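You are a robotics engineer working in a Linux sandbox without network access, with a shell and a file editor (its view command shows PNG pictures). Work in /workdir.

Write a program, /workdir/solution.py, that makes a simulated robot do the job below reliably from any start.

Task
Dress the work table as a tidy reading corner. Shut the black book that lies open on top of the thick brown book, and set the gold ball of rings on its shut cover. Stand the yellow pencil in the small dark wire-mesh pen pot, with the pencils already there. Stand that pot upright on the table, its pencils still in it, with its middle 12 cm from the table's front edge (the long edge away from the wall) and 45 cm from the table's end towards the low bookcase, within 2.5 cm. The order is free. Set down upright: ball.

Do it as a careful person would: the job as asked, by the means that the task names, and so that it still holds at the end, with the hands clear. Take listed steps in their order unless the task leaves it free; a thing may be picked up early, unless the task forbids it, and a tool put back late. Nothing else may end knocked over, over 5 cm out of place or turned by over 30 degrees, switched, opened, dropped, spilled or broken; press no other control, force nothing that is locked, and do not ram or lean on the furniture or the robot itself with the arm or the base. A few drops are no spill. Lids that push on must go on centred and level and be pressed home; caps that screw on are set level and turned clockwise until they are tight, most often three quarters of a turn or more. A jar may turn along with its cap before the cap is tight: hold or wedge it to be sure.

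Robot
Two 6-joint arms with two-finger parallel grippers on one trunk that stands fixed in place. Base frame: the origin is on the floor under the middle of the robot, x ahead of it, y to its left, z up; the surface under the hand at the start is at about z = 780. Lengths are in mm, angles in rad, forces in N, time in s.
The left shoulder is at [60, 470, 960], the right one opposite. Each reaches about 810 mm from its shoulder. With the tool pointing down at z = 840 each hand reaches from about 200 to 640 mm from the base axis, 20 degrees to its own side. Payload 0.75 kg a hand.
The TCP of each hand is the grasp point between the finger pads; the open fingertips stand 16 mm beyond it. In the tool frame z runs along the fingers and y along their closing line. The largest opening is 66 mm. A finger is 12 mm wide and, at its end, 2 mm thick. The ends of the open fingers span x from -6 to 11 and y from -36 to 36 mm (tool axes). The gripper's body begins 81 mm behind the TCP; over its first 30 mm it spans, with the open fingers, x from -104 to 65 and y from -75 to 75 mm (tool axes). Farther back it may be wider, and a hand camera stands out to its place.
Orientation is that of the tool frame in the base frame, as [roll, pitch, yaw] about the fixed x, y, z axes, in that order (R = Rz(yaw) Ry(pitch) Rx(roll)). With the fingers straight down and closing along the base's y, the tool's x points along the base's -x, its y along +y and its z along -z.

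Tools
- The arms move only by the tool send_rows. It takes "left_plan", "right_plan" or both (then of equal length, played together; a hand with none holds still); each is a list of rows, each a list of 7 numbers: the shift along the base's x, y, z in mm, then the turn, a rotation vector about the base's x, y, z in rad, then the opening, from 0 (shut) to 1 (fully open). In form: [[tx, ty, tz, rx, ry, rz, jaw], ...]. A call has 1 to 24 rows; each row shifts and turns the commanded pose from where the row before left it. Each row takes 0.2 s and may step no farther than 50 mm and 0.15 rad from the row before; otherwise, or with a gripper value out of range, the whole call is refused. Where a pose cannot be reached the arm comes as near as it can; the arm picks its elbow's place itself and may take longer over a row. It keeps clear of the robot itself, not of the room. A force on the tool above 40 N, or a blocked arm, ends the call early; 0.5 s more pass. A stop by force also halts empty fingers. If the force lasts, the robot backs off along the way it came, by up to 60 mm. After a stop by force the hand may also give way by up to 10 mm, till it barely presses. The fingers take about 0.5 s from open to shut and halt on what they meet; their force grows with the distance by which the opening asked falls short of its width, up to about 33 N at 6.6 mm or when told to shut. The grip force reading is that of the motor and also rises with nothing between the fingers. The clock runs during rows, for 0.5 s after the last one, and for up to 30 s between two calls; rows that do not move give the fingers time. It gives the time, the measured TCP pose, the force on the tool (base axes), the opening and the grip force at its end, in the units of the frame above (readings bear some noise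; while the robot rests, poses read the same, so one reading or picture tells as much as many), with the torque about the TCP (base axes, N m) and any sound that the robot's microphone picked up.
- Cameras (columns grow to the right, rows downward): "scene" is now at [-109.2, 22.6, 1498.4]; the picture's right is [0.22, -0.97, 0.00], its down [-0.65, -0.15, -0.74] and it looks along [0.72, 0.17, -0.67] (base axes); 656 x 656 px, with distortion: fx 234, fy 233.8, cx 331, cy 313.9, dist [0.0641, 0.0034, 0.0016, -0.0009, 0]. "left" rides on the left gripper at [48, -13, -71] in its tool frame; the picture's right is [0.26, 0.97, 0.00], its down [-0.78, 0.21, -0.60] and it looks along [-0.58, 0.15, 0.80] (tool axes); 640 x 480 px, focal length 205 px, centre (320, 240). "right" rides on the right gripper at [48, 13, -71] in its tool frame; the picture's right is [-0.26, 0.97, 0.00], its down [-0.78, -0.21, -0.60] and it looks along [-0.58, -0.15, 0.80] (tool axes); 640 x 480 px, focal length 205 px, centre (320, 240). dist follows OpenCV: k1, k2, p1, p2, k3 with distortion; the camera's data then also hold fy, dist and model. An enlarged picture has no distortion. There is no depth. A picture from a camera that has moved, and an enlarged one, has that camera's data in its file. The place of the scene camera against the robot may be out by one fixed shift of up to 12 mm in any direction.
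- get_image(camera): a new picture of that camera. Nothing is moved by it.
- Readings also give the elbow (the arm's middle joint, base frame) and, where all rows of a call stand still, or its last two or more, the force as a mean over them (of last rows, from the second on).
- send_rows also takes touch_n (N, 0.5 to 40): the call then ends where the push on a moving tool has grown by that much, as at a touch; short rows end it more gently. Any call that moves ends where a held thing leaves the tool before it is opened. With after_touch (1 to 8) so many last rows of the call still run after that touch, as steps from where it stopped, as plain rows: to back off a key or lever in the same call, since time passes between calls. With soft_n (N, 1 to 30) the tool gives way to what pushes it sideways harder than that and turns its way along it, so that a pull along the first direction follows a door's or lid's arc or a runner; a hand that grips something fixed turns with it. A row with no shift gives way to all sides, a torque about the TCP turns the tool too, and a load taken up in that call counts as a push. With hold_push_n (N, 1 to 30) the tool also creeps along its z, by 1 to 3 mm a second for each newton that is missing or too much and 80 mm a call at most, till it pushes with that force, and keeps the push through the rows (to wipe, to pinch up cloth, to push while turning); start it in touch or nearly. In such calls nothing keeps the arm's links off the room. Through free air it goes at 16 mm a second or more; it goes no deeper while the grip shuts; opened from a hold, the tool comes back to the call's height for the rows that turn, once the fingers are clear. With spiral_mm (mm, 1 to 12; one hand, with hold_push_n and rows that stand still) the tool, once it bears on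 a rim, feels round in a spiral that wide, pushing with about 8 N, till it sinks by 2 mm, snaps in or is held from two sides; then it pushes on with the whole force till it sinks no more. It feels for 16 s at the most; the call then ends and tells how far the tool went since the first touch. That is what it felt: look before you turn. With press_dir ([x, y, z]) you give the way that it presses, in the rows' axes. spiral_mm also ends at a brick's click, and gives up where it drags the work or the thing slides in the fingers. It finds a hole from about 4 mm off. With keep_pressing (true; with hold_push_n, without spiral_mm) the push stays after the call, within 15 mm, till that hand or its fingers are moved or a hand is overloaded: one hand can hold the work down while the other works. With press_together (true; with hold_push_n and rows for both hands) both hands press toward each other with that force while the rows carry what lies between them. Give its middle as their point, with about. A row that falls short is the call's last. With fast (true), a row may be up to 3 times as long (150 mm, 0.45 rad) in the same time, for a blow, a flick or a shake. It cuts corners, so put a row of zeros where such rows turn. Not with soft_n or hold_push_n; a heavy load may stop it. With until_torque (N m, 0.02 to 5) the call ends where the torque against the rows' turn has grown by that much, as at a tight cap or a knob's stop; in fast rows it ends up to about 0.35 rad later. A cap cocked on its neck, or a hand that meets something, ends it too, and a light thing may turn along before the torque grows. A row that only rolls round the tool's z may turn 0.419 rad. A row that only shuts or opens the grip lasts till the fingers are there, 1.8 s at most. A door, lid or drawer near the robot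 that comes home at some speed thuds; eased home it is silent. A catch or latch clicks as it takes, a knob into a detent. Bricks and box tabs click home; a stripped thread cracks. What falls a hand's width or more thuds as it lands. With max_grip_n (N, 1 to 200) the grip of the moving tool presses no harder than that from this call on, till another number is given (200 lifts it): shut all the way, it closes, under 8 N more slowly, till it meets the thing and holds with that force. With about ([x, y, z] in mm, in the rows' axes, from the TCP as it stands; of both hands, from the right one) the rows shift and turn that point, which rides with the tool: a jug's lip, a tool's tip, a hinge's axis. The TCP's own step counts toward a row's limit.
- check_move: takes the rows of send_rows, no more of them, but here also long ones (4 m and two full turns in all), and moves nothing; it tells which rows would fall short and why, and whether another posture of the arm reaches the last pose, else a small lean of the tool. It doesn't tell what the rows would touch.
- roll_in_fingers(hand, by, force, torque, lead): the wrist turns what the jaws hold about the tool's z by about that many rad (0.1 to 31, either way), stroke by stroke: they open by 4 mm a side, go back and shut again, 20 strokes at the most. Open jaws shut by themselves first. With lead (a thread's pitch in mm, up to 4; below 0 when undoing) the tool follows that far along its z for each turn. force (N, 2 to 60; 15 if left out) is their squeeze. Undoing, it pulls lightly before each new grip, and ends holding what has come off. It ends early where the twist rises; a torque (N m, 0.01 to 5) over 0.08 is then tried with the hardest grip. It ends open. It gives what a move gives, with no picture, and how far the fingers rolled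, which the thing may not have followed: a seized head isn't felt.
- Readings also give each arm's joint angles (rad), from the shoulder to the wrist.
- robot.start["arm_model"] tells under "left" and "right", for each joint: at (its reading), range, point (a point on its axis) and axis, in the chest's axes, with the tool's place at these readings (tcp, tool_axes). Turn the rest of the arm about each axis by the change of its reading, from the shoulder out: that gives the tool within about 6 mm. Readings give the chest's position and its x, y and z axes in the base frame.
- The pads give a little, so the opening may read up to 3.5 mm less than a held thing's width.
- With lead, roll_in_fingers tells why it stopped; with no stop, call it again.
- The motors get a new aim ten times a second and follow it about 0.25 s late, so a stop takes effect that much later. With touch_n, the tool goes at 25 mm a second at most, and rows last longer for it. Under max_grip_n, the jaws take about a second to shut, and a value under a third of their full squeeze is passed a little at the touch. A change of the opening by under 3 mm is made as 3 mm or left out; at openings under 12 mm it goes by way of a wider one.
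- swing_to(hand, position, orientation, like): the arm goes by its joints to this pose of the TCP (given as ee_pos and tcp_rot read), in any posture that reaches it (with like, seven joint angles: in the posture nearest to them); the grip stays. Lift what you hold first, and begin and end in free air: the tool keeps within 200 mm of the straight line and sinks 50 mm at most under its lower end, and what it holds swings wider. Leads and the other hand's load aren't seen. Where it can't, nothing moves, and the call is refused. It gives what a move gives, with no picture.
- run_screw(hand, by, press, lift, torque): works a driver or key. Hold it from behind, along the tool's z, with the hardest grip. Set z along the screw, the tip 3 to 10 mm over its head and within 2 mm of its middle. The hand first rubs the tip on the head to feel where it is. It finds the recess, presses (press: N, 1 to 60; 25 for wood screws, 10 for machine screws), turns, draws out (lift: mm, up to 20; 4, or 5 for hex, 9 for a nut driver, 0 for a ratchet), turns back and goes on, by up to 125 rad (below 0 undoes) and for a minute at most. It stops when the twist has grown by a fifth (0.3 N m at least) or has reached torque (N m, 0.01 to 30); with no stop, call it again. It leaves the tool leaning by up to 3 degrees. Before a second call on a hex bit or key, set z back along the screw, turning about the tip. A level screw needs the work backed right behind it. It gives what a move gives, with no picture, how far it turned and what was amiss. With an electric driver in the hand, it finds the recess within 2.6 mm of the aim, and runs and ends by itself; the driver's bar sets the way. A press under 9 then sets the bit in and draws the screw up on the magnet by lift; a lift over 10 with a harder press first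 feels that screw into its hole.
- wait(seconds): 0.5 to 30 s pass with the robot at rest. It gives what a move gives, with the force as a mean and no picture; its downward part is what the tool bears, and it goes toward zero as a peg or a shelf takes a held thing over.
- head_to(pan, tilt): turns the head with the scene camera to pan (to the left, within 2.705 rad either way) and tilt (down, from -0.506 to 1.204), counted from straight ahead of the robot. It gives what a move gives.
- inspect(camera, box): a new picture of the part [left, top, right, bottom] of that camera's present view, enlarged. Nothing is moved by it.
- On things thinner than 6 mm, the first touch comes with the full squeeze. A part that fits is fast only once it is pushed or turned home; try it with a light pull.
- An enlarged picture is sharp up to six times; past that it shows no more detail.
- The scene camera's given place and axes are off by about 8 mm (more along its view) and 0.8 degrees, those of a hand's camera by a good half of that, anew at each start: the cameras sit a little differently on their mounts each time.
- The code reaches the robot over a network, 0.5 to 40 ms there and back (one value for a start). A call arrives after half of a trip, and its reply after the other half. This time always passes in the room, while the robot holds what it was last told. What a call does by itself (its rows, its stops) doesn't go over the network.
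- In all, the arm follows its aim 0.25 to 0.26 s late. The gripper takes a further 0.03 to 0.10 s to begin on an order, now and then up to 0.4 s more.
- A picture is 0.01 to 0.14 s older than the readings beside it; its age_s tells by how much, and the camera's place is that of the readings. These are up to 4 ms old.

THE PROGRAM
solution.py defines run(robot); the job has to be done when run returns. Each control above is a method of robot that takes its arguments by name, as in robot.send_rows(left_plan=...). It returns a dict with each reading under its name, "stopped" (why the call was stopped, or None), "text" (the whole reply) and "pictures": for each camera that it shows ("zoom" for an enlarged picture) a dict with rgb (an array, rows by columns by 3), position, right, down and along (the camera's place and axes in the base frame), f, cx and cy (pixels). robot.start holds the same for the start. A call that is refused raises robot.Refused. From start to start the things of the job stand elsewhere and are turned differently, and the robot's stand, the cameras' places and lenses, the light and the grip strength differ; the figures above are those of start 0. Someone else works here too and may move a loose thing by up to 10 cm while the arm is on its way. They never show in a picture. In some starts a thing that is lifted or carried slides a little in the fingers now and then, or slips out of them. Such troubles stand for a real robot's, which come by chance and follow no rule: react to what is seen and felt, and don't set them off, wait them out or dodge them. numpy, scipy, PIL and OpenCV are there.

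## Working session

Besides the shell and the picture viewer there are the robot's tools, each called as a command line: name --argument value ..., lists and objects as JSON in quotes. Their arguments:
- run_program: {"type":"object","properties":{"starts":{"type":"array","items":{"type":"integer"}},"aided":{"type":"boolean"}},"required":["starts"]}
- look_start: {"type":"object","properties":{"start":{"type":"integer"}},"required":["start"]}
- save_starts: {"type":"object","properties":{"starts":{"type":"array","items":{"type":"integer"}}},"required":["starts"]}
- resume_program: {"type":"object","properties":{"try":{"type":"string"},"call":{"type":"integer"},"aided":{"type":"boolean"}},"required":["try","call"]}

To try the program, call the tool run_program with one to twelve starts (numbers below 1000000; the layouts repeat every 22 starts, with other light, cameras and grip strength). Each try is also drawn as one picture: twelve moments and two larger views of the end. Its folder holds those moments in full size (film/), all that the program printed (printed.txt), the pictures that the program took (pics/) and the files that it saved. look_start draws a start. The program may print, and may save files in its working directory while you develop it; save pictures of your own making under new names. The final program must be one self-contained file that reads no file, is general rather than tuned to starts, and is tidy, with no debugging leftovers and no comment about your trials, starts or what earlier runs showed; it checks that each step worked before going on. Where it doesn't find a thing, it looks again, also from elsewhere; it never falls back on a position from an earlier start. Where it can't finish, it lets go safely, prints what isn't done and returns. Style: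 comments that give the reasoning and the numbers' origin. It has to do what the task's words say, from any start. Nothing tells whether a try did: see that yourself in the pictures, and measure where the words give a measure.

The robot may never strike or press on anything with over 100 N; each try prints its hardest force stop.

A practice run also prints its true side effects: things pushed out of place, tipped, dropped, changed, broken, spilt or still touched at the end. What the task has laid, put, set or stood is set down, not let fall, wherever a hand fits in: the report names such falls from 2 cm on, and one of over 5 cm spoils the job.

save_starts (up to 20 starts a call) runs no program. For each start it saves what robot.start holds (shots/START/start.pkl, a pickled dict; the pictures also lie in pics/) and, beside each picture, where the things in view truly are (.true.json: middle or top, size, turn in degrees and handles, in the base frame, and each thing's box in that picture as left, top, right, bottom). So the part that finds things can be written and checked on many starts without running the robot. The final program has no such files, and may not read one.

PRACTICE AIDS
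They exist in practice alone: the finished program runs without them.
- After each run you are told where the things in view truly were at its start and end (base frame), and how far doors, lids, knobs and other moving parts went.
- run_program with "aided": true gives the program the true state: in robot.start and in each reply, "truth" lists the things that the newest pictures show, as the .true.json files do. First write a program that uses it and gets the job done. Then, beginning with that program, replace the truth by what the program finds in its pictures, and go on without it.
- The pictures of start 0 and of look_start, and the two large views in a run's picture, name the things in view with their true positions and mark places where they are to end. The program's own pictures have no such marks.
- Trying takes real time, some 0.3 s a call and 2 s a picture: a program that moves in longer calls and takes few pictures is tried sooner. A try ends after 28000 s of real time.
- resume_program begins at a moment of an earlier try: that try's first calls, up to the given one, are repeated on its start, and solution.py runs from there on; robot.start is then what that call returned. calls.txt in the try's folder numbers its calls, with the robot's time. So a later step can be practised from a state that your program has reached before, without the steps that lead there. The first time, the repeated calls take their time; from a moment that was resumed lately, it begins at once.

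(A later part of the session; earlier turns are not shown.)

```bash
cd /workdir; cat > /tmp/tab.py <<'E'
import json,pickle
for s in range(22):
    st=pickle.load(open(f'shots/{s}/start.pkl','rb'))
    th={}
    L=[]
    for c in ['scene','left','right']:
        for t in json.load(open(f'shots/{s}/pics/000_{c}.true.json'))['things']:
            k=(t['name'],tuple(t.get('centre',t.get('top'))))
            if k not in th: th[k]=t
    print('== start',s,'L',st['left_ee_pos'],'R',st['right_ee_pos'],'head',st['head pan, tilt'], 'f',st['pictures']['scene']['f'],st['pictures']['left']['f'])
    for k,t in sorted(th.items()):
        if 'middle swivel' in k[0] or 'inner swivel' in k[0]: continue
        print('   ',k[0][:22],{a:b for a,b in t.items() if a not in('name','box','moves','shut_open')})
E
python3 /tmp/tab.py | sed 's/\.0\b//g' | sed "s/'//g"
```

```text
== start 0 L [323.3, 723.3, 1102.5] R [265.1, -116.8, 1073.5] head [0.227, 0.733] f 234 205.4
    book {centre: [529, -101, 825], size: [221, 144, 9], yaw: -90, tilt: 0, foot_top_z: [820, 829]}
    cover of marsh and mea {centre: [399, -102, 859], handles: [[334, -102, 878]], axis: [0, -1, 0], pivot: [465, -101, 839], now: 163.7}
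    cover of the far side  {centre: [524, -100, 819], handles: [[598, -100, 819]], axis: [0, -1, 0], pivot: [450, -100, 820], now: -0}
    outer swivel ring {centre: [319, -166, 828], axis: [-0.89, 0.2, 0.41], pivot: [319, -166, 828], now: -0}
    pages of marsh and mea {centre: [527, -101, 833], handles: [[597, -101, 833]], axis: [0, -1, 0], pivot: [458, -101, 829], now: -0}
    pen pot {centre: [580, 100, 829], size: [80, 80, 98], yaw: -90, tilt: 0, foot_top_z: [780, 878]}
    pencil {centre: [570, 84, 857], size: [172, 8, 8], yaw: -91, tilt: 56, foot_top_z: [783, 930]}
    pencil {centre: [575, 253, 784], size: [172, 8, 8], yaw: -160, tilt: 0, foot_top_z: [780, 788]}
    pencil {centre: [583, 83, 856], size: [172, 8, 8], yaw: -99, tilt: 57, foot_top_z: [783, 929]}
    ring ball ornament {centre: [319, -166, 828], size: [90, 63, 97], yaw: -158, tilt: 0, foot_top_z: [780, 877]}
    work table top {top: [666, -50, 780], size: [1384, 816], yaw: -90}
== start 1 L [282.3, 67.6, 1072.9] R [268.2, -111, 1123.4] head [0.225, 0.967] f 281 205.4
    book {centre: [470, -150, 790], size: [239, 155, 20], yaw: -90, tilt: 0, foot_top_z: [780, 800]}
    book {centre: [479, -151, 825], size: [221, 144, 9], yaw: -90, tilt: 0, foot_top_z: [820, 829]}
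    cover of marsh and mea {centre: [351, -152, 864], handles: [[288, -152, 889]], axis: [0, -1, 0], pivot: [415, -151, 839], now: 158.9}
    cover of the far side  {centre: [474, -150, 819], handles: [[548, -150, 819]], axis: [0, -1, 0], pivot: [400, -150, 820], now: -0}
    outer swivel ring {centre: [306, -109, 828], axis: [0.74, -0.53, 0.41], pivot: [306, -109, 828], now: -0}
    pages of marsh and mea {centre: [477, -151, 833], handles: [[547, -151, 833]], axis: [0, -1, 0], pivot: [407, -151, 829], now: -0}
    pages of the far side  {centre: [468, -150, 809], handles: [[544, -150, 808]], axis: [0, -1, 0], pivot: [392, -150, 800], now: -0}
    pen pot {centre: [530, 50, 829], size: [80, 80, 98], yaw: -90, tilt: 0, foot_top_z: [780, 878]}
    pencil {centre: [520, 34, 857], size: [172, 8, 8], yaw: -91, tilt: 56, foot_top_z: [783, 930]}
    pencil {centre: [533, 33, 856], size: [172, 8, 8], yaw: -99, tilt: 57, foot_top_z: [783, 929]}
    pencil {centre: [548, 180, 784], size: [172, 8, 8], yaw: -90, tilt: 0, foot_top_z: [780, 788]}
    ring ball ornament {centre: [306, -109, 828], size: [90, 63, 97], yaw: -1, tilt: 0, foot_top_z: [780, 877]}
    work table top {top: [616, -100, 780], size: [1384, 816], yaw: -90}
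== start 2 L [284.3, 57.4, 1072.5] R [415.3, -312, 1074] head [0.15, 0.934] f 226.9 205.4
    book {centre: [470, -200, 790], size: [239, 155, 20], yaw: -90, tilt: 0, foot_top_z: [780, 800]}
    book {centre: [479, -201, 825], size: [221, 144, 9], yaw: -90, tilt: 0, foot_top_z: [820, 829]}
    cover of marsh and mea {centre: [346, -201, 841], handles: [[278, -202, 842]], axis: [0, -1, 0], pivot: [415, -201, 839], now: 179}
    cover of the far side  {centre: [474, -200, 819], handles: [[548, -200, 819]], axis: [0, -1, 0], pivot: [400, -200, 820], now: -0}
    loan card {centre: [530, -410, 781], size: [127, 76, 2], yaw: -96, tilt: 0, foot_top_z: [780, 782]}
    outer swivel ring {centre: [274, -204, 810], axis: [-0.31, 0.8, 0.5], pivot: [274, -204, 810], now: 64.8}
    pages of marsh and mea {centre: [477, -201, 833], handles: [[547, -201, 833]], axis: [0, -1, 0], pivot: [407, -201, 829], now: -0}
    pages of the far side  {centre: [468, -200, 809], handles: [[544, -200, 808]], axis: [0, -1, 0], pivot: [392, -200, 800], now: -0}
    pen pot {centre: [530, 0, 829], size: [80, 80, 98], yaw: -90, tilt: 0, foot_top_z: [780, 878]}
    pencil {centre: [520, -16, 857], size: [172, 8, 8], yaw: -91, tilt: 56, foot_top_z: [783, 930]}
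    pencil {centre: [533, -17, 856], size: [172, 8, 8], yaw: -99, tilt: 57, foot_top_z: [783, 929]}
    pencil {centre: [538, 144, 784], size: [172, 8, 8], yaw: -43, tilt: 0, foot_top_z: [780, 788]}
    ring ball ornament {centre: [274, -204, 810], size: [90, 63, 97], yaw: 98, tilt: 69, foot_top_z: [756, 865]}
    work table top {top: [616, -150, 780], size: [1384, 816], yaw: -90}
== start 3 L [269.5, 108, 1074.1] R [266.5, -114.9, 1074.8] head [0.216, 0.744] f 260.5 205.4
    book {centre: [470, -150, 790], size: [239, 155, 20], yaw: -90, tilt: 0, foot_top_z: [780, 800]}
    book {centre: [478, -146, 825], size: [221, 144, 9], yaw: 88, tilt: 0, foot_top_z: [820, 829]}
    cover of marsh and mea {centre: [611, -151, 834], handles: [[679, -153, 828]], axis: [0.04, 1, 0], pivot: [543, -148, 839], now: 185}
    cover of the far side  {centre: [474, -150, 819], handles: [[548, -150, 819]], axis: [0, -1, 0], pivot: [400, -150, 820], now: -0}
    outer swivel ring {centre: [316, -203, 828], axis: [0.05, -0.91, 0.41], pivot: [316, -203, 828], now: -0}
    pages of marsh and mea {centre: [480, -146, 833], handles: [[410, -144, 833]], axis: [0.04, 1, 0], pivot: [550, -149, 829], now: -0}
    pages of the far side  {centre: [468, -150, 809], handles: [[544, -150, 808]], axis: [0, -1, 0], pivot: [392, -150, 800], now: -0}
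    pen pot {centre: [530, 50, 829], size: [80, 80, 98], yaw: -90, tilt: 0, foot_top_z: [780, 878]}
    pencil {centre: [520, 34, 857], size: [172, 8, 8], yaw: -91, tilt: 56, foot_top_z: [783, 930]}
    pencil {centre: [533, 33, 856], size: [172, 8, 8], yaw: -99, tilt: 57, foot_top_z: [783, 929]}
    pencil {centre: [565, 171, 784], size: [172, 8, 8], yaw: 30, tilt: 0, foot_top_z: [780, 788]}
    ring ball ornament {centre: [316, -203, 828], size: [90, 63, 97], yaw: -52, tilt: 0, foot_top_z: [780, 877]}
== start 4 L [283.6, 59.8, 1072.6] R [303.6, -182.3, 1074.5] head [0.182, 0.838] f 323.8 205.4
    book {centre: [470, -200, 790], size: [239, 155, 20], yaw: -90, tilt: 0, foot_top_z: [780, 800]}
    book {centre: [479, -201, 825], size: [221, 144, 9], yaw: -90, tilt: 0, foot_top_z: [820, 829]}
    cover of marsh and mea {centre: [349, -202, 856], handles: [[283, -202, 873]], axis: [0, -1, 0], pivot: [415, -201, 839], now: 165.9}
    cover of the far side  {centre: [474, -200, 819], handles: [[548, -200, 819]], axis: [0, -1, 0], pivot: [400, -200, 820], now: -0}
    loan card {centre: [530, -410, 781], size: [127, 76, 2], yaw: -96, tilt: 0, foot_top_z: [780, 782]}
    outer swivel ring {centre: [263, -279, 829], axis: [-0.61, 0.68, 0.41], pivot: [263, -279, 829], now: -0}
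    pages of marsh and mea {centre: [477, -201, 833], handles: [[547, -201, 833]], axis: [0, -1, 0], pivot: [408, -201, 829], now: -0}
    pages of the far side  {centre: [468, -200, 809], handles: [[544, -200, 808]], axis: [0, -1, 0], pivot: [392, -200, 800], now: -0}
    pen pot {centre: [530, 0, 829], size: [80, 80, 98], yaw: -90, tilt: 0, foot_top_z: [780, 878]}
    pencil {centre: [520, -16, 857], size: [172, 8, 8], yaw: -91, tilt: 56, foot_top_z: [783, 930]}
    pencil {centre: [531, 127, 784], size: [172, 8, 8], yaw: -146, tilt: 0, foot_top_z: [780, 788]}
    pencil {centre: [533, -17, 856], size: [172, 8, 8], yaw: -99, tilt: 57, foot_top_z: [783, 929]}
    ring ball ornament {centre: [263, -279, 829], size: [90, 63, 97], yaw: 167, tilt: 1, foot_top_z: [779, 878]}
    work table top {top: [616, -150, 780], size: [1384, 816], yaw: -90}
== start 5 L [325.8, 719.4, 1061.5] R [314.4, -162.8, 1073.8] head [0.213, 0.967] f 329.1 205.4
    book {centre: [479, -101, 825], size: [221, 144, 9], yaw: -90, tilt: 0, foot_top_z: [820, 829]}
    cover of marsh and mea {centre: [348, -101, 852], handles: [[281, -101, 865]], axis: [0, -1, 0], pivot: [415, -101, 839], now: 169.5}
    cover of the far side  {centre: [474, -100, 819], handles: [[548, -100, 819]], axis: [0, -1, 0], pivot: [400, -100, 820], now: -0}
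    loan card {centre: [530, -310, 781], size: [127, 76, 2], yaw: -96, tilt: 0, foot_top_z: [780, 782]}
    outer swivel ring {centre: [277, -237, 829], axis: [-0.03, 0.75, 0.66], pivot: [277, -237, 829], now: 0.4}
    pages of marsh and mea {centre: [477, -101, 833], handles: [[547, -101, 833]], axis: [0, -1, 0], pivot: [407, -101, 829], now: -0}
    pages of the far side  {centre: [468, -100, 809], handles: [[544, -100, 808]], axis: [0, -1, 0], pivot: [392, -100, 800], now: -0}
    pen pot {centre: [530, 100, 829], size: [80, 80, 98], yaw: -90, tilt: 0, foot_top_z: [780, 878]}
    pencil {centre: [520, 84, 857], size: [172, 8, 8], yaw: -91, tilt: 56, foot_top_z: [783, 930]}
    pencil {centre: [533, 83, 856], size: [172, 8, 8], yaw: -99, tilt: 57, foot_top_z: [783, 929]}
    pencil {centre: [537, 259, 786], size: [172, 8, 8], yaw: 55, tilt: 7, foot_top_z: [779, 792]}
    ring ball ornament {centre: [277, -237, 829], size: [90, 63, 97], yaw: 129, tilt: 17, foot_top_z: [766, 891]}
    work table top {top: [616, -50, 780], size: [1384, 816], yaw: -90}
== start 6 L [320.2, 725.7, 1059.7] R [271.3, -102.2, 1073.4] head [0.284, 0.948] f 274.6 205.4
    book {centre: [479, -101, 825], size: [221, 144, 9], yaw: -90, tilt: 0, foot_top_z: [820, 829]}
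    cover of marsh and mea {centre: [351, -101, 863], handles: [[287, -102, 887]], axis: [0, -1, 0], pivot: [415, -101, 839], now: 159.7}
    cover of the far side  {centre: [474, -100, 819], handles: [[548, -100, 819]], axis: [0, -1, 0], pivot: [400, -100, 820], now: -0}
    loan card {centre: [530, -310, 781], size: [127, 76, 2], yaw: -96, tilt: 0, foot_top_z: [780, 782]}
    outer swivel ring {centre: [297, -109, 828], axis: [-0.84, 0.35, 0.41], pivot: [297, -109, 828], now: -0}
    pages of marsh and mea {centre: [477, -101, 833], handles: [[547, -101, 833]], axis: [0, -1, 0], pivot: [408, -101, 829], now: -0}
    pages of the far side  {centre: [468, -100, 809], handles: [[544, -100, 808]], axis: [0, -1, 0], pivot: [392, -100, 800], now: -0}
    pen pot {centre: [530, 100, 829], size: [80, 80, 98], yaw: -90, tilt: 0, foot_top_z: [780, 878]}
    pencil {centre: [520, 84, 857], size: [172, 8, 8], yaw: -91, tilt: 56, foot_top_z: [783, 930]}
    pencil {centre: [533, 83, 856], size: [172, 8, 8], yaw: -99, tilt: 57, foot_top_z: [783, 929]}
    pencil {centre: [539, 226, 784], size: [172, 8, 8], yaw: -49, tilt: 0, foot_top_z: [780, 788]}
    ring ball ornament {centre: [297, -109, 828], size: [90, 63, 97], yaw: -168, tilt: 0, foot_top_z: [780, 877]}
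    work table top {top: [616, -50, 780], size: [1384, 816], yaw: -90}
== start 7 L [282.9, 64.2, 1073.1] R [350.6, -228.5, 1073.6] head [0.12, 0.778] f 282.1 205.4
    book {centre: [470, -200, 790], size: [239, 155, 20], yaw: -90, tilt: 0, foot_top_z: [780, 800]}
    book {centre: [479, -201, 825], size: [221, 144, 9], yaw: -90, tilt: 0, foot_top_z: [820, 829]}
    cover of marsh and mea {centre: [350, -202, 861], handles: [[285, -202, 882]], axis: [0, -1, 0], pivot: [415, -201, 839], now: 162.1}
    cover of the far side  {centre: [474, -200, 819], handles: [[548, -200, 819]], axis: [0, -1, 0], pivot: [400, -200, 820], now: -0}
    loan card {centre: [530, -410, 781], size: [127, 76, 2], yaw: -96, tilt: 0, foot_top_z: [780, 782]}
    outer swivel ring {centre: [288, -299, 828], axis: [0.91, -0.06, 0.41], pivot: [288, -299, 828], now: -0}
    pages of marsh and mea {centre: [477, -201, 833], handles: [[547, -201, 833]], axis: [0, -1, 0], pivot: [407, -201, 829], now: -0}
    pages of the far side  {centre: [468, -200, 809], handles: [[544, -200, 808]], axis: [0, -1, 0], pivot: [392, -200, 800], now: -0}
    pen pot {centre: [530, 0, 829], size: [80, 80, 98], yaw: -90, tilt: 0, foot_top_z: [780, 878]}
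    pencil {centre: [520, -16, 857], size: [172, 8, 8], yaw: -91, tilt: 56, foot_top_z: [783, 930]}
    pencil {centre: [529, 148, 784], size: [172, 8, 8], yaw: 177, tilt: 0, foot_top_z: [780, 788]}
    pencil {centre: [533, -17, 856], size: [172, 8, 8], yaw: -99, tilt: 57, foot_top_z: [783, 929]}
    ring ball ornament {centre: [288, -299, 828], size: [90, 63, 97], yaw: 32, tilt: 0, foot_top_z: [780, 877]}
    work table top {top: [616, -150, 780], size: [1384, 816], yaw: -90}
== start 8 L [351.5, 688.8, 1059.3] R [264.7, -119.2, 1099.7] head [0.162, 0.85] f 269.9 205.4
    book {centre: [520, -150, 790], size: [239, 155, 20], yaw: -90, tilt: 0, foot_top_z: [780, 800]}
    book {centre: [529, -151, 825], size: [221, 144, 9], yaw: -90, tilt: 0, foot_top_z: [820, 829]}
    cover of marsh and mea {centre: [397, -151, 834], handles: [[329, -151, 828]], axis: [0, -1, 0], pivot: [465, -151, 839], now: 185}
    cover of the far side  {centre: [524, -150, 819], handles: [[598, -150, 819]], axis: [0, -1, 0], pivot: [450, -150, 820], now: -0}
    outer swivel ring {centre: [355, -308, 828], axis: [-0.89, 0.19, 0.41], pivot: [355, -308, 828], now: 4.4}
    pages of marsh and mea {centre: [527, -151, 833], handles: [[597, -151, 833]], axis: [0, -1, 0], pivot: [458, -151, 829], now: -0}
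    pages of the far side  {centre: [518, -150, 809], handles: [[594, -150, 808]], axis: [0, -1, 0], pivot: [442, -150, 800], now: -0}
    pen pot {centre: [580, 50, 829], size: [80, 80, 98], yaw: -90, tilt: 0, foot_top_z: [780, 878]}
    pencil {centre: [570, 34, 857], size: [172, 8, 8], yaw: -91, tilt: 56, foot_top_z: [783, 930]}
    pencil {centre: [583, 33, 856], size: [172, 8, 8], yaw: -99, tilt: 57, foot_top_z: [783, 929]}
    pencil {centre: [604, 176, 784], size: [172, 8, 8], yaw: -3, tilt: 0, foot_top_z: [780, 788]}
    ring ball ornament {centre: [355, -308, 828], size: [90, 63, 97], yaw: -157, tilt: 0, foot_top_z: [780, 877]}
    work table top {top: [666, -100, 780], size: [1384, 816], yaw: -90}
== start 9 L [328.2, 716.6, 1061.4] R [314.5, -162.6, 1074.1] head [0.276, 1.052] f 233.3 205.4
    book {centre: [529, -101, 825], size: [221, 144, 9], yaw: -90, tilt: 0, foot_top_z: [820, 829]}
    cover of marsh and mea {centre: [398, -101, 855], handles: [[332, -101, 871]], axis: [0, -1, 0], pivot: [465, -101, 839], now: 166.8}
    cover of the far side  {centre: [524, -100, 819], handles: [[598, -100, 819]], axis: [0, -1, 0], pivot: [450, -100, 820], now: -0}
    loan card {centre: [580, -310, 781], size: [127, 76, 2], yaw: -96, tilt: 0, foot_top_z: [780, 782]}
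    outer swivel ring {centre: [341, -237, 829], axis: [0.67, 0.5, 0.54], pivot: [341, -237, 829], now: -0}
    pages of marsh and mea {centre: [527, -101, 833], handles: [[597, -101, 833]], axis: [0, -1, 0], pivot: [457, -101, 829], now: -0}
    pen pot {centre: [580, 100, 829], size: [80, 80, 98], yaw: -90, tilt: 0, foot_top_z: [780, 878]}
    pencil {centre: [570, 84, 857], size: [172, 8, 8], yaw: -91, tilt: 56, foot_top_z: [783, 930]}
    pencil {centre: [583, 83, 856], size: [172, 8, 8], yaw: -99, tilt: 57, foot_top_z: [783, 929]}
    pencil {centre: [587, 212, 784], size: [172, 8, 8], yaw: -36, tilt: 0, foot_top_z: [780, 788]}
    ring ball ornament {centre: [341, -237, 829], size: [90, 63, 97], yaw: 73, tilt: 9, foot_top_z: [773, 885]}
< truncated lines 139-174 >
...819], handles: [[548, -200, 819]], axis: [0, -1, 0], pivot: [400, -200, 820], now: -0}
    loan card {centre: [530, -410, 781], size: [127, 76, 2], yaw: -96, tilt: 0, foot_top_z: [780, 782]}
    outer swivel ring {centre: [317, -394, 829], axis: [0.01, -0.97, -0.24], pivot: [317, -394, 829], now: -0}
    pages of marsh and mea {centre: [477, -201, 833], handles: [[547, -201, 833]], axis: [-0.01, -1, 0], pivot: [407, -200, 829], now: -0}
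    pages of the far side  {centre: [468, -200, 809], handles: [[544, -200, 808]], axis: [0, -1, 0], pivot: [392, -200, 800], now: -0}
    pen pot {centre: [530, 0, 829], size: [80, 80, 98], yaw: -90, tilt: 0, foot_top_z: [780, 878]}
    pencil {centre: [520, -16, 857], size: [172, 8, 8], yaw: -91, tilt: 56, foot_top_z: [783, 930]}
    pencil {centre: [533, -17, 856], size: [172, 8, 8], yaw: -99, tilt: 57, foot_top_z: [783, 929]}
    pencil {centre: [548, 130, 784], size: [172, 8, 8], yaw: -90, tilt: 0, foot_top_z: [780, 788]}
    ring ball ornament {centre: [317, -394, 829], size: [90, 63, 97], yaw: -48, tilt: 38, foot_top_z: [756, 901]}
    work table top {top: [616, -150, 780], size: [1384, 816], yaw: -90}
== start 13 L [281.9, 70.1, 1072.6] R [267.7, -112.5, 1073.2] head [0.243, 0.937] f 226 205.4
    book {centre: [470, -150, 790], size: [239, 155, 20], yaw: -90, tilt: 0, foot_top_z: [780, 800]}
    book {centre: [479, -151, 825], size: [221, 144, 9], yaw: -90, tilt: 0, foot_top_z: [820, 829]}
    cover of marsh and mea {centre: [352, -152, 865], handles: [[289, -152, 891]], axis: [0, -1, 0], pivot: [415, -151, 839], now: 158}
    cover of the far side  {centre: [474, -150, 819], handles: [[548, -150, 819]], axis: [0, -1, 0], pivot: [400, -150, 820], now: -0}
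    outer swivel ring {centre: [310, -200, 828], axis: [0.82, -0.39, 0.42], pivot: [310, -200, 828], now: -0}
    pages of marsh and mea {centre: [477, -151, 833], handles: [[547, -151, 833]], axis: [0, -1, 0], pivot: [408, -151, 829], now: -0}
    pages of the far side  {centre: [468, -150, 809], handles: [[544, -150, 808]], axis: [0, -1, 0], pivot: [392, -150, 800], now: -0}
    pen pot {centre: [530, 50, 829], size: [80, 80, 98], yaw: -90, tilt: 0, foot_top_z: [780, 878]}
    pencil {centre: [520, 34, 857], size: [172, 8, 8], yaw: -91, tilt: 56, foot_top_z: [783, 930]}
    pencil {centre: [533, 33, 856], size: [172, 8, 8], yaw: -99, tilt: 57, foot_top_z: [783, 929]}
    pencil {centre: [553, 169, 784], size: [172, 8, 8], yaw: -33, tilt: 0, foot_top_z: [780, 788]}
    ring ball ornament {centre: [310, -200, 828], size: [90, 63, 97], yaw: 10, tilt: 0, foot_top_z: [780, 877]}
    work table top {top: [616, -100, 780], size: [1384, 816], yaw: -90}
== start 14 L [276.7, 88.1, 1072.7] R [311.4, -168.6, 1073.3] head [0.147, 0.806] f 243.3 205.4
    book {centre: [470, -150, 790], size: [239, 155, 20], yaw: -90, tilt: 0, foot_top_z: [780, 800]}
    book {centre: [479, -151, 825], size: [221, 144, 9], yaw: -90, tilt: 0, foot_top_z: [820, 829]}
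    cover of marsh and mea {centre: [347, -151, 834], handles: [[279, -152, 828]], axis: [0, -1, 0], pivot: [415, -151, 839], now: 185}
    cover of the far side  {centre: [474, -150, 819], handles: [[548, -150, 819]], axis: [0, -1, 0], pivot: [400, -150, 820], now: -0}
    loan card {centre: [530, -360, 781], size: [127, 76, 2], yaw: -96, tilt: 0, foot_top_z: [780, 782]}
    outer swivel ring {centre: [326, -316, 828], axis: [0.44, -0.8, 0.41], pivot: [326, -316, 828], now: -0}
    pages of marsh and mea {centre: [477, -151, 833], handles: [[547, -151, 833]], axis: [0, -1, 0], pivot: [408, -151, 829], now: -0}
    pages of the far side  {centre: [468, -150, 809], handles: [[544, -150, 808]], axis: [0, -1, 0], pivot: [392, -150, 800], now: -0}
    pen pot {centre: [530, 50, 829], size: [80, 80, 98], yaw: -90, tilt: 0, foot_top_z: [780, 878]}
    pencil {centre: [520, 34, 857], size: [172, 8, 8], yaw: -91, tilt: 56, foot_top_z: [783, 930]}
    pencil {centre: [533, 33, 856], size: [172, 8, 8], yaw: -99, tilt: 57, foot_top_z: [783, 929]}
    pencil {centre: [546, 173, 784], size: [172, 8, 8], yaw: -39, tilt: 0, foot_top_z: [780, 788]}
    ring ball ornament {centre: [326, -316, 828], size: [90, 63, 97], yaw: -26, tilt: 0, foot_top_z: [780, 877]}
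    work table top {top: [616, -100, 780], size: [1384, 816], yaw: -90}
== start 15 L [350.4, 689.6, 1058.8] R [294.4, -196.6, 1111.8] head [0.279, 1.049] f 234.1 205.4
    book {centre: [470, -150, 790], size: [239, 155, 20], yaw: -90, tilt: 0, foot_top_z: [780, 800]}
    book {centre: [479, -151, 825], size: [221, 144, 9], yaw: -90, tilt: 0, foot_top_z: [820, 829]}
    cover of marsh and mea {centre: [350, -151, 859], handles: [[284, -152, 879]], axis: [0, -1, 0], pivot: [415, -151, 839], now: 163.2}
    cover of the far side  {centre: [474, -150, 819], handles: [[548, -150, 819]], axis: [0, -1, 0], pivot: [400, -150, 820], now: -0}
    loan card {centre: [530, -360, 781], size: [127, 76, 2], yaw: -96, tilt: 0, foot_top_z: [780, 782]}
    outer swivel ring {centre: [280, -246, 828], axis: [0.76, 0.5, 0.41], pivot: [280, -246, 828], now: -0}
    pages of marsh and mea {centre: [477, -151, 833], handles: [[547, -151, 833]], axis: [0, -1, 0], pivot: [408, -151, 829], now: -0}
    pages of the far side  {centre: [468, -150, 809], handles: [[544, -150, 808]], axis: [0, -1, 0], pivot: [392, -150, 800], now: -0}
    pen pot {centre: [530, 50, 829], size: [80, 80, 98], yaw: -90, tilt: 0, foot_top_z: [780, 878]}
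    pencil {centre: [520, 34, 857], size: [172, 8, 8], yaw: -91, tilt: 56, foot_top_z: [783, 930]}
    pencil {centre: [533, 33, 856], size: [172, 8, 8], yaw: -99, tilt: 57, foot_top_z: [783, 929]}
    pencil {centre: [540, 188, 784], size: [172, 8, 8], yaw: 180, tilt: 0, foot_top_z: [780, 788]}
    ring ball ornament {centre: [280, -246, 828], size: [90, 63, 97], yaw: 68, tilt: 0, foot_top_z: [780, 877]}
    work table top {top: [616, -100, 780], size: [1384, 816], yaw: -90}
== start 16 L [341, 702.2, 1062.6] R [301.1, -186.8, 1106.7] head [0.209, 0.965] f 237.6 205.4
    book {centre: [520, -150, 790], size: [239, 155, 20], yaw: -90, tilt: 0, foot_top_z: [780, 800]}
    book {centre: [529, -151, 825], size: [221, 144, 9], yaw: -90, tilt: 0, foot_top_z: [820, 829]}
    cover of marsh and mea {centre: [400, -151, 859], handles: [[334, -152, 879]], axis: [0, -1, 0], pivot: [465, -151, 839], now: 163.3}
    cover of the far side  {centre: [524, -150, 819], handles: [[598, -150, 819]], axis: [0, -1, 0], pivot: [450, -150, 820], now: -0}
    outer swivel ring {centre: [332, -92, 828], axis: [-0.16, -0.9, 0.41], pivot: [332, -92, 828], now: -0}
    pages of marsh and mea {centre: [527, -151, 833], handles: [[597, -151, 833]], axis: [0, -1, 0], pivot: [458, -151, 829], now: -0}
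    pages of the far side  {centre: [518, -150, 809], handles: [[594, -150, 808]], axis: [0, -1, 0], pivot: [442, -150, 800], now: -0}
    pen pot {centre: [580, 50, 829], size: [80, 80, 98], yaw: -90, tilt: 0, foot_top_z: [780, 878]}
    pencil {centre: [570, 34, 857], size: [172, 8, 8], yaw: -91, tilt: 56, foot_top_z: [783, 930]}
    pencil {centre: [583, 33, 856], size: [172, 8, 8], yaw: -99, tilt: 57, foot_top_z: [783, 929]}
    pencil {centre: [597, 190, 785], size: [172, 8, 8], yaw: 71, tilt: 1, foot_top_z: [780, 791]}
    ring ball ornament {centre: [332, -92, 828], size: [90, 63, 97], yaw: -65, tilt: 0, foot_top_z: [780, 877]}
    work table top {top: [666, -100, 780], size: [1384, 816], yaw: -90}
== start 17 L [261.3, 126.9, 1073.5] R [265.3, -116.5, 1097.1] head [0.29, 0.843] f 269.6 205.4
    book {centre: [470, -100, 790], size: [239, 155, 20], yaw: -90, tilt: 0, foot_top_z: [780, 800]}
    book {centre: [479, -101, 825], size: [221, 144, 9], yaw: -90, tilt: 0, foot_top_z: [820, 829]}
    cover of marsh and mea {centre: [349, -101, 858], handles: [[284, -102, 877]], axis: [0, -1, 0], pivot: [415, -101, 839], now: 164.1}
    cover of the far side  {centre: [474, -100, 819], handles: [[548, -100, 819]], axis: [0, -1, 0], pivot: [400, -100, 820], now: -0}
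    outer swivel ring {centre: [272, -195, 828], axis: [0.86, -0.31, 0.42], pivot: [272, -195, 828], now: -0}
    pages of marsh and mea {centre: [477, -101, 833], handles: [[547, -101, 833]], axis: [0, -1, 0], pivot: [408, -101, 829], now: -0}
    pages of the far side  {centre: [468, -100, 809], handles: [[544, -100, 808]], axis: [0, -1, 0], pivot: [392, -100, 800], now: -0}
    pen pot {centre: [530, 100, 829], size: [80, 80, 98], yaw: -90, tilt: 0, foot_top_z: [780, 878]}
    pencil {centre: [520, 84, 857], size: [172, 8, 8], yaw: -91, tilt: 56, foot_top_z: [783, 930]}
    pencil {centre: [533, 83, 856], size: [172, 8, 8], yaw: -99, tilt: 57, foot_top_z: [783, 929]}
    pencil {centre: [541, 243, 784], size: [172, 8, 8], yaw: -68, tilt: 0, foot_top_z: [780, 788]}
    ring ball ornament {centre: [272, -195, 828], size: [90, 63, 97], yaw: 15, tilt: 0, foot_top_z: [780, 877]}
    work table top {top: [616, -50, 780], size: [1384, 816], yaw: -90}
== start 18 L [279.4, 77.9, 1108.3] R [275.1, -222.7, 1159.1] head [0.208, 0.869] f 226.5 205.4
    book {centre: [470, -200, 790], size: [239, 155, 20], yaw: -90, tilt: 0, foot_top_z: [780, 800]}
    book {centre: [479, -201, 825], size: [221, 144, 9], yaw: -90, tilt: 0, foot_top_z: [820, 829]}
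    cover of marsh and mea {centre: [350, -201, 862], handles: [[286, -202, 884]], axis: [0, -1, 0], pivot: [415, -201, 839], now: 161.3}
    cover of the far side  {centre: [474, -200, 819], handles: [[548, -200, 819]], axis: [0, -1, 0], pivot: [400, -200, 820], now: -0}
    outer swivel ring {centre: [294, -226, 828], axis: [0.61, 0.68, 0.41], pivot: [294, -226, 828], now: -0}
    pages of marsh and mea {centre: [477, -201, 833], handles: [[547, -201, 833]], axis: [0, -1, 0], pivot: [407, -201, 829], now: -0}
    pages of the far side  {centre: [468, -200, 809], handles: [[544, -200, 808]], axis: [0, -1, 0], pivot: [392, -200, 800], now: -0}
    pen pot {centre: [530, 0, 829], size: [80, 80, 98], yaw: -90, tilt: 0, foot_top_z: [780, 878]}
    pencil {centre: [520, -16, 857], size: [172, 8, 8], yaw: -91, tilt: 56, foot_top_z: [783, 930]}
    pencil {centre: [533, -17, 856], size: [172, 8, 8], yaw: -99, tilt: 57, foot_top_z: [783, 929]}
    pencil {centre: [539, 138, 784], size: [172, 8, 8], yaw: -173, tilt: 0, foot_top_z: [780, 788]}
    ring ball ornament {centre: [294, -226, 828], size: [90, 63, 97], yaw: 83, tilt: 0, foot_top_z: [780, 877]}
    work table top {top: [616, -150, 780], size: [1384, 816], yaw: -90}
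== start 19 L [328.6, 716, 1059.8] R [271.6, -101.9, 1073] head [0.178, 0.782] f 237.8 205.4
    book {centre: [530, -101, 825], size: [221, 144, 9], yaw: -90, tilt: 0, foot_top_z: [820, 829]}
    cover of marsh and mea {centre: [397, -100, 834], handles: [[329, -100, 828]], axis: [0, -1, 0], pivot: [465, -100, 839], now: 185}
    cover of the far side  {centre: [524, -100, 819], handles: [[598, -100, 819]], axis: [0, -1, 0], pivot: [450, -100, 820], now: -0}
    outer swivel ring {centre: [355, -290, 813], axis: [0.03, -0.91, -0.42], pivot: [355, -290, 813], now: -24.5}
    pages of marsh and mea {centre: [528, -101, 833], handles: [[597, -101, 833]], axis: [0, -1, 0], pivot: [458, -100, 829], now: -0}
    pen pot {centre: [580, 100, 829], size: [80, 80, 98], yaw: -90, tilt: 0, foot_top_z: [780, 878]}
    pencil {centre: [570, 84, 857], size: [172, 8, 8], yaw: -91, tilt: 56, foot_top_z: [783, 930]}
    pencil {centre: [583, 83, 856], size: [172, 8, 8], yaw: -99, tilt: 57, foot_top_z: [783, 929]}
    pencil {centre: [605, 223, 784], size: [172, 8, 8], yaw: 22, tilt: 0, foot_top_z: [780, 788]}
    ring ball ornament {centre: [355, -290, 813], size: [90, 63, 97], yaw: -54, tilt: 78, foot_top_z: [772, 854]}
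    work table top {top: [666, -50, 780], size: [1384, 816], yaw: -90}
== start 20 L [348.2, 692.8, 1060.3] R [260.5, -127.3, 1074] head [0.223, 1] f 240.2 205.4
    book {centre: [470, -150, 790], size: [239, 155, 20], yaw: -90, tilt: 0, foot_top_z: [780, 800]}
    book {centre: [479, -151, 825], size: [221, 144, 9], yaw: -90, tilt: 0, foot_top_z: [820, 829]}
    cover of marsh and mea {centre: [353, -152, 867], handles: [[290, -152, 895]], axis: [0, -1, 0], pivot: [415, -152, 839], now: 156.3}
    cover of the far side  {centre: [474, -150, 819], handles: [[548, -150, 819]], axis: [0, -1, 0], pivot: [400, -150, 820], now: -0}
    outer swivel ring {centre: [317, -206, 829], axis: [0.86, -0.28, 0.42], pivot: [317, -206, 829], now: -0}
    pages of marsh and mea {centre: [477, -151, 833], handles: [[547, -151, 833]], axis: [0, -1, 0], pivot: [408, -152, 829], now: -0}
    pages of the far side  {centre: [468, -150, 809], handles: [[544, -150, 808]], axis: [0, -1, 0], pivot: [392, -150, 800], now: -0}
    pen pot {centre: [530, 50, 829], size: [80, 80, 98], yaw: -90, tilt: 0, foot_top_z: [780, 878]}
    pencil {centre: [520, 34, 857], size: [172, 8, 8], yaw: -91, tilt: 56, foot_top_z: [783, 930]}
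    pencil {centre: [533, 33, 856], size: [172, 8, 8], yaw: -99, tilt: 57, foot_top_z: [783, 929]}
    pencil {centre: [548, 180, 784], size: [172, 8, 8], yaw: -90, tilt: 0, foot_top_z: [780, 788]}
    ring ball ornament {centre: [317, -206, 829], size: [90, 63, 97], yaw: 17, tilt: 0, foot_top_z: [780, 877]}
    work table top {top: [616, -100, 780], size: [1384, 816], yaw: -90}
== start 21 L [277.6, 85.8, 1115.4] R [265, -118.4, 1073.2] head [0.173, 0.939] f 310.2 205.4
    book {centre: [470, -150, 790], size: [239, 155, 20], yaw: -90, tilt: 0, foot_top_z: [780, 800]}
    book {centre: [480, -151, 825], size: [221, 144, 9], yaw: -90, tilt: 0, foot_top_z: [820, 829]}
    cover of marsh and mea {centre: [347, -152, 848], handles: [[279, -152, 855]], axis: [0, -1, 0], pivot: [415, -151, 839], now: 173.5}
    cover of the far side  {centre: [474, -150, 819], handles: [[548, -150, 819]], axis: [0, -1, 0], pivot: [400, -150, 820], now: -0}
    outer swivel ring {centre: [243, -282, 829], axis: [0.75, 0.49, 0.44], pivot: [243, -282, 829], now: -0}
    pages of marsh and mea {centre: [478, -151, 833], handles: [[547, -151, 833]], axis: [0, -1, 0], pivot: [408, -151, 829], now: -0}
    pages of the far side  {centre: [468, -150, 809], handles: [[544, -150, 808]], axis: [0, -1, 0], pivot: [392, -150, 800], now: -0}
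    pen pot {centre: [530, 50, 829], size: [80, 80, 98], yaw: -90, tilt: 0, foot_top_z: [780, 878]}
    pencil {centre: [520, 34, 857], size: [172, 8, 8], yaw: -91, tilt: 56, foot_top_z: [783, 930]}
    pencil {centre: [533, 33, 856], size: [172, 8, 8], yaw: -99, tilt: 57, foot_top_z: [783, 929]}
    pencil {centre: [548, 180, 784], size: [172, 8, 8], yaw: -90, tilt: 0, foot_top_z: [780, 788]}
    ring ball ornament {centre: [243, -282, 829], size: [90, 63, 97], yaw: 68, tilt: 1, foot_top_z: [779, 878]}
    work table top {top: [616, -100, 780], size: [1384, 816], yaw: -90}
```

```bash
cd /workdir; cat > /tmp/tab.py <<'E'
import json,pickle
for s in range(22):
    st=pickle.load(open(f'shots/{s}/start.pkl','rb'))
    th={}
    for c in ['scene','left','right']:
        for t in json.load(open(f'shots/{s}/pics/000_{c}.true.json'))['things']:
            n=t['name']
            if n=='pencil' and t['tilt']>30: continue
            if n=='book': n+=str(int(t['size'][0]))
            th[n]=t
    g=lambda n,k: th[n][k] if n in th else None
    print(s,'tab',g('work table top','top'),'bk',g('book221','centre'),g('book221','yaw'),'cov',g('cover of marsh and meadowsweet','now'),'ball',g('ring ball ornament','centre'),g('ring ball ornament','yaw'),g('ring ball ornament','tilt'),[g(k+' swivel ring','now') for k in ('outer','middle','inner')],'pot',g('pen pot','centre'),'pen',g('pencil','centre'),g('pencil','yaw'),g('pencil','tilt'))
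E
python3 /tmp/tab.py | sed 's/\.0\b//g' | sed "s/'//g"
python3 - <<'E'
import cv2,numpy as np
for grp in range(2):
    ims=[cv2.imread(f'/workdir/shots/{s}/pics/000_right.png') for s in range(grp*6,grp*6+6)]
    cv2.imwrite(f'/workdir/pics/r{grp}.png',np.vstack([np.hstack(ims[:3]),np.hstack(ims[3:])]))
    ims=[cv2.imread(f'/workdir/shots/{s}/pics/000_scene.png') for s in range(grp*6,grp*6+6)]
    cv2.imwrite(f'/workdir/pics/s{grp}.png',np.vstack([np.hstack(ims[:3]),np.hstack(ims[3:])]))
E
```

```text
0 tab [666, -50, 780] bk [529, -101, 825] -90 cov 163.7 ball [319, -166, 828] -158 0 [-0, -0, -0] pot [580, 100, 829] pen [575, 253, 784] -160 0
1 tab [616, -100, 780] bk [479, -151, 825] -90 cov 158.9 ball [306, -109, 828] -1 0 [-0, -0, -0] pot [530, 50, 829] pen [548, 180, 784] -90 0
2 tab [616, -150, 780] bk [479, -201, 825] -90 cov 179 ball [274, -204, 810] 98 69 [64.8, 28.2, -10.3] pot [530, 0, 829] pen [538, 144, 784] -43 0
3 tab None bk [478, -146, 825] 88 cov 185 ball [316, -203, 828] -52 0 [-0, -0, -0] pot [530, 50, 829] pen [565, 171, 784] 30 0
4 tab [616, -150, 780] bk [479, -201, 825] -90 cov 165.9 ball [263, -279, 829] 167 1 [-0, -0, -0] pot [530, 0, 829] pen [531, 127, 784] -146 0
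5 tab [616, -50, 780] bk [479, -101, 825] -90 cov 169.5 ball [277, -237, 829] 129 17 [0.4, 0, 0.4] pot [530, 100, 829] pen [537, 259, 786] 55 7
6 tab [616, -50, 780] bk [479, -101, 825] -90 cov 159.7 ball [297, -109, 828] -168 0 [-0, -0, -0] pot [530, 100, 829] pen [539, 226, 784] -49 0
7 tab [616, -150, 780] bk [479, -201, 825] -90 cov 162.1 ball [288, -299, 828] 32 0 [-0, -0, -0] pot [530, 0, 829] pen [529, 148, 784] 177 0
8 tab [666, -100, 780] bk [529, -151, 825] -90 cov 185 ball [355, -308, 828] -157 0 [4.4, 0, 0] pot [580, 50, 829] pen [604, 176, 784] -3 0
9 tab [666, -50, 780] bk [529, -101, 825] -90 cov 166.8 ball [341, -237, 829] 73 9 [-0, -0, -0] pot [580, 100, 829] pen [587, 212, 784] -36 0
10 tab [616, -100, 780] bk [479, -151, 825] -90 cov 185 ball [292, -332, 828] -54 0 [-0, -0, -0] pot [530, 50, 829] pen [528, 190, 784] -160 0
11 tab [616, -150, 780] bk [479, -201, 825] -90 cov 161.2 ball [297, -242, 829] 111 0 [-0, -0, -0] pot [530, 0, 829] pen [548, 130, 784] -90 0
12 tab [616, -150, 780] bk [479, -201, 825] -91 cov 185 ball [317, -394, 829] -48 38 [-0, 0, -0] pot [530, 0, 829] pen [548, 130, 784] -90 0
13 tab [616, -100, 780] bk [479, -151, 825] -90 cov 158 ball [310, -200, 828] 10 0 [-0, -0, -0] pot [530, 50, 829] pen [553, 169, 784] -33 0
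14 tab [616, -100, 780] bk [479, -151, 825] -90 cov 185 ball [326, -316, 828] -26 0 [-0, -0, -0] pot [530, 50, 829] pen [546, 173, 784] -39 0
15 tab [616, -100, 780] bk [479, -151, 825] -90 cov 163.2 ball [280, -246, 828] 68 0 [-0, -0, -0] pot [530, 50, 829] pen [540, 188, 784] 180 0
16 tab [666, -100, 780] bk [529, -151, 825] -90 cov 163.3 ball [332, -92, 828] -65 0 [-0, -0, -0] pot [580, 50, 829] pen [597, 190, 785] 71 1
17 tab [616, -50, 780] bk [479, -101, 825] -90 cov 164.1 ball [272, -195, 828] 15 0 [-0, -0, -0] pot [530, 100, 829] pen [541, 243, 784] -68 0
18 tab [616, -150, 780] bk [479, -201, 825] -90 cov 161.3 ball [294, -226, 828] 83 0 [-0, -0, -0] pot [530, 0, 829] pen [539, 138, 784] -173 0
19 tab [666, -50, 780] bk [530, -101, 825] -90 cov 185 ball [355, -290, 813] -54 78 [-24.5, -56.2, -2.6] pot [580, 100, 829] pen [605, 223, 784] 22 0
20 tab [616, -100, 780] bk [479, -151, 825] -90 cov 156.3 ball [317, -206, 829] 17 0 [-0, -0, -0] pot [530, 50, 829] pen [548, 180, 784] -90 0
21 tab [616, -100, 780] bk [480, -151, 825] -90 cov 173.5 ball [243, -282, 829] 68 1 [-0, -0, -0] pot [530, 50, 829] pen [548, 180, 784] -90 0
```

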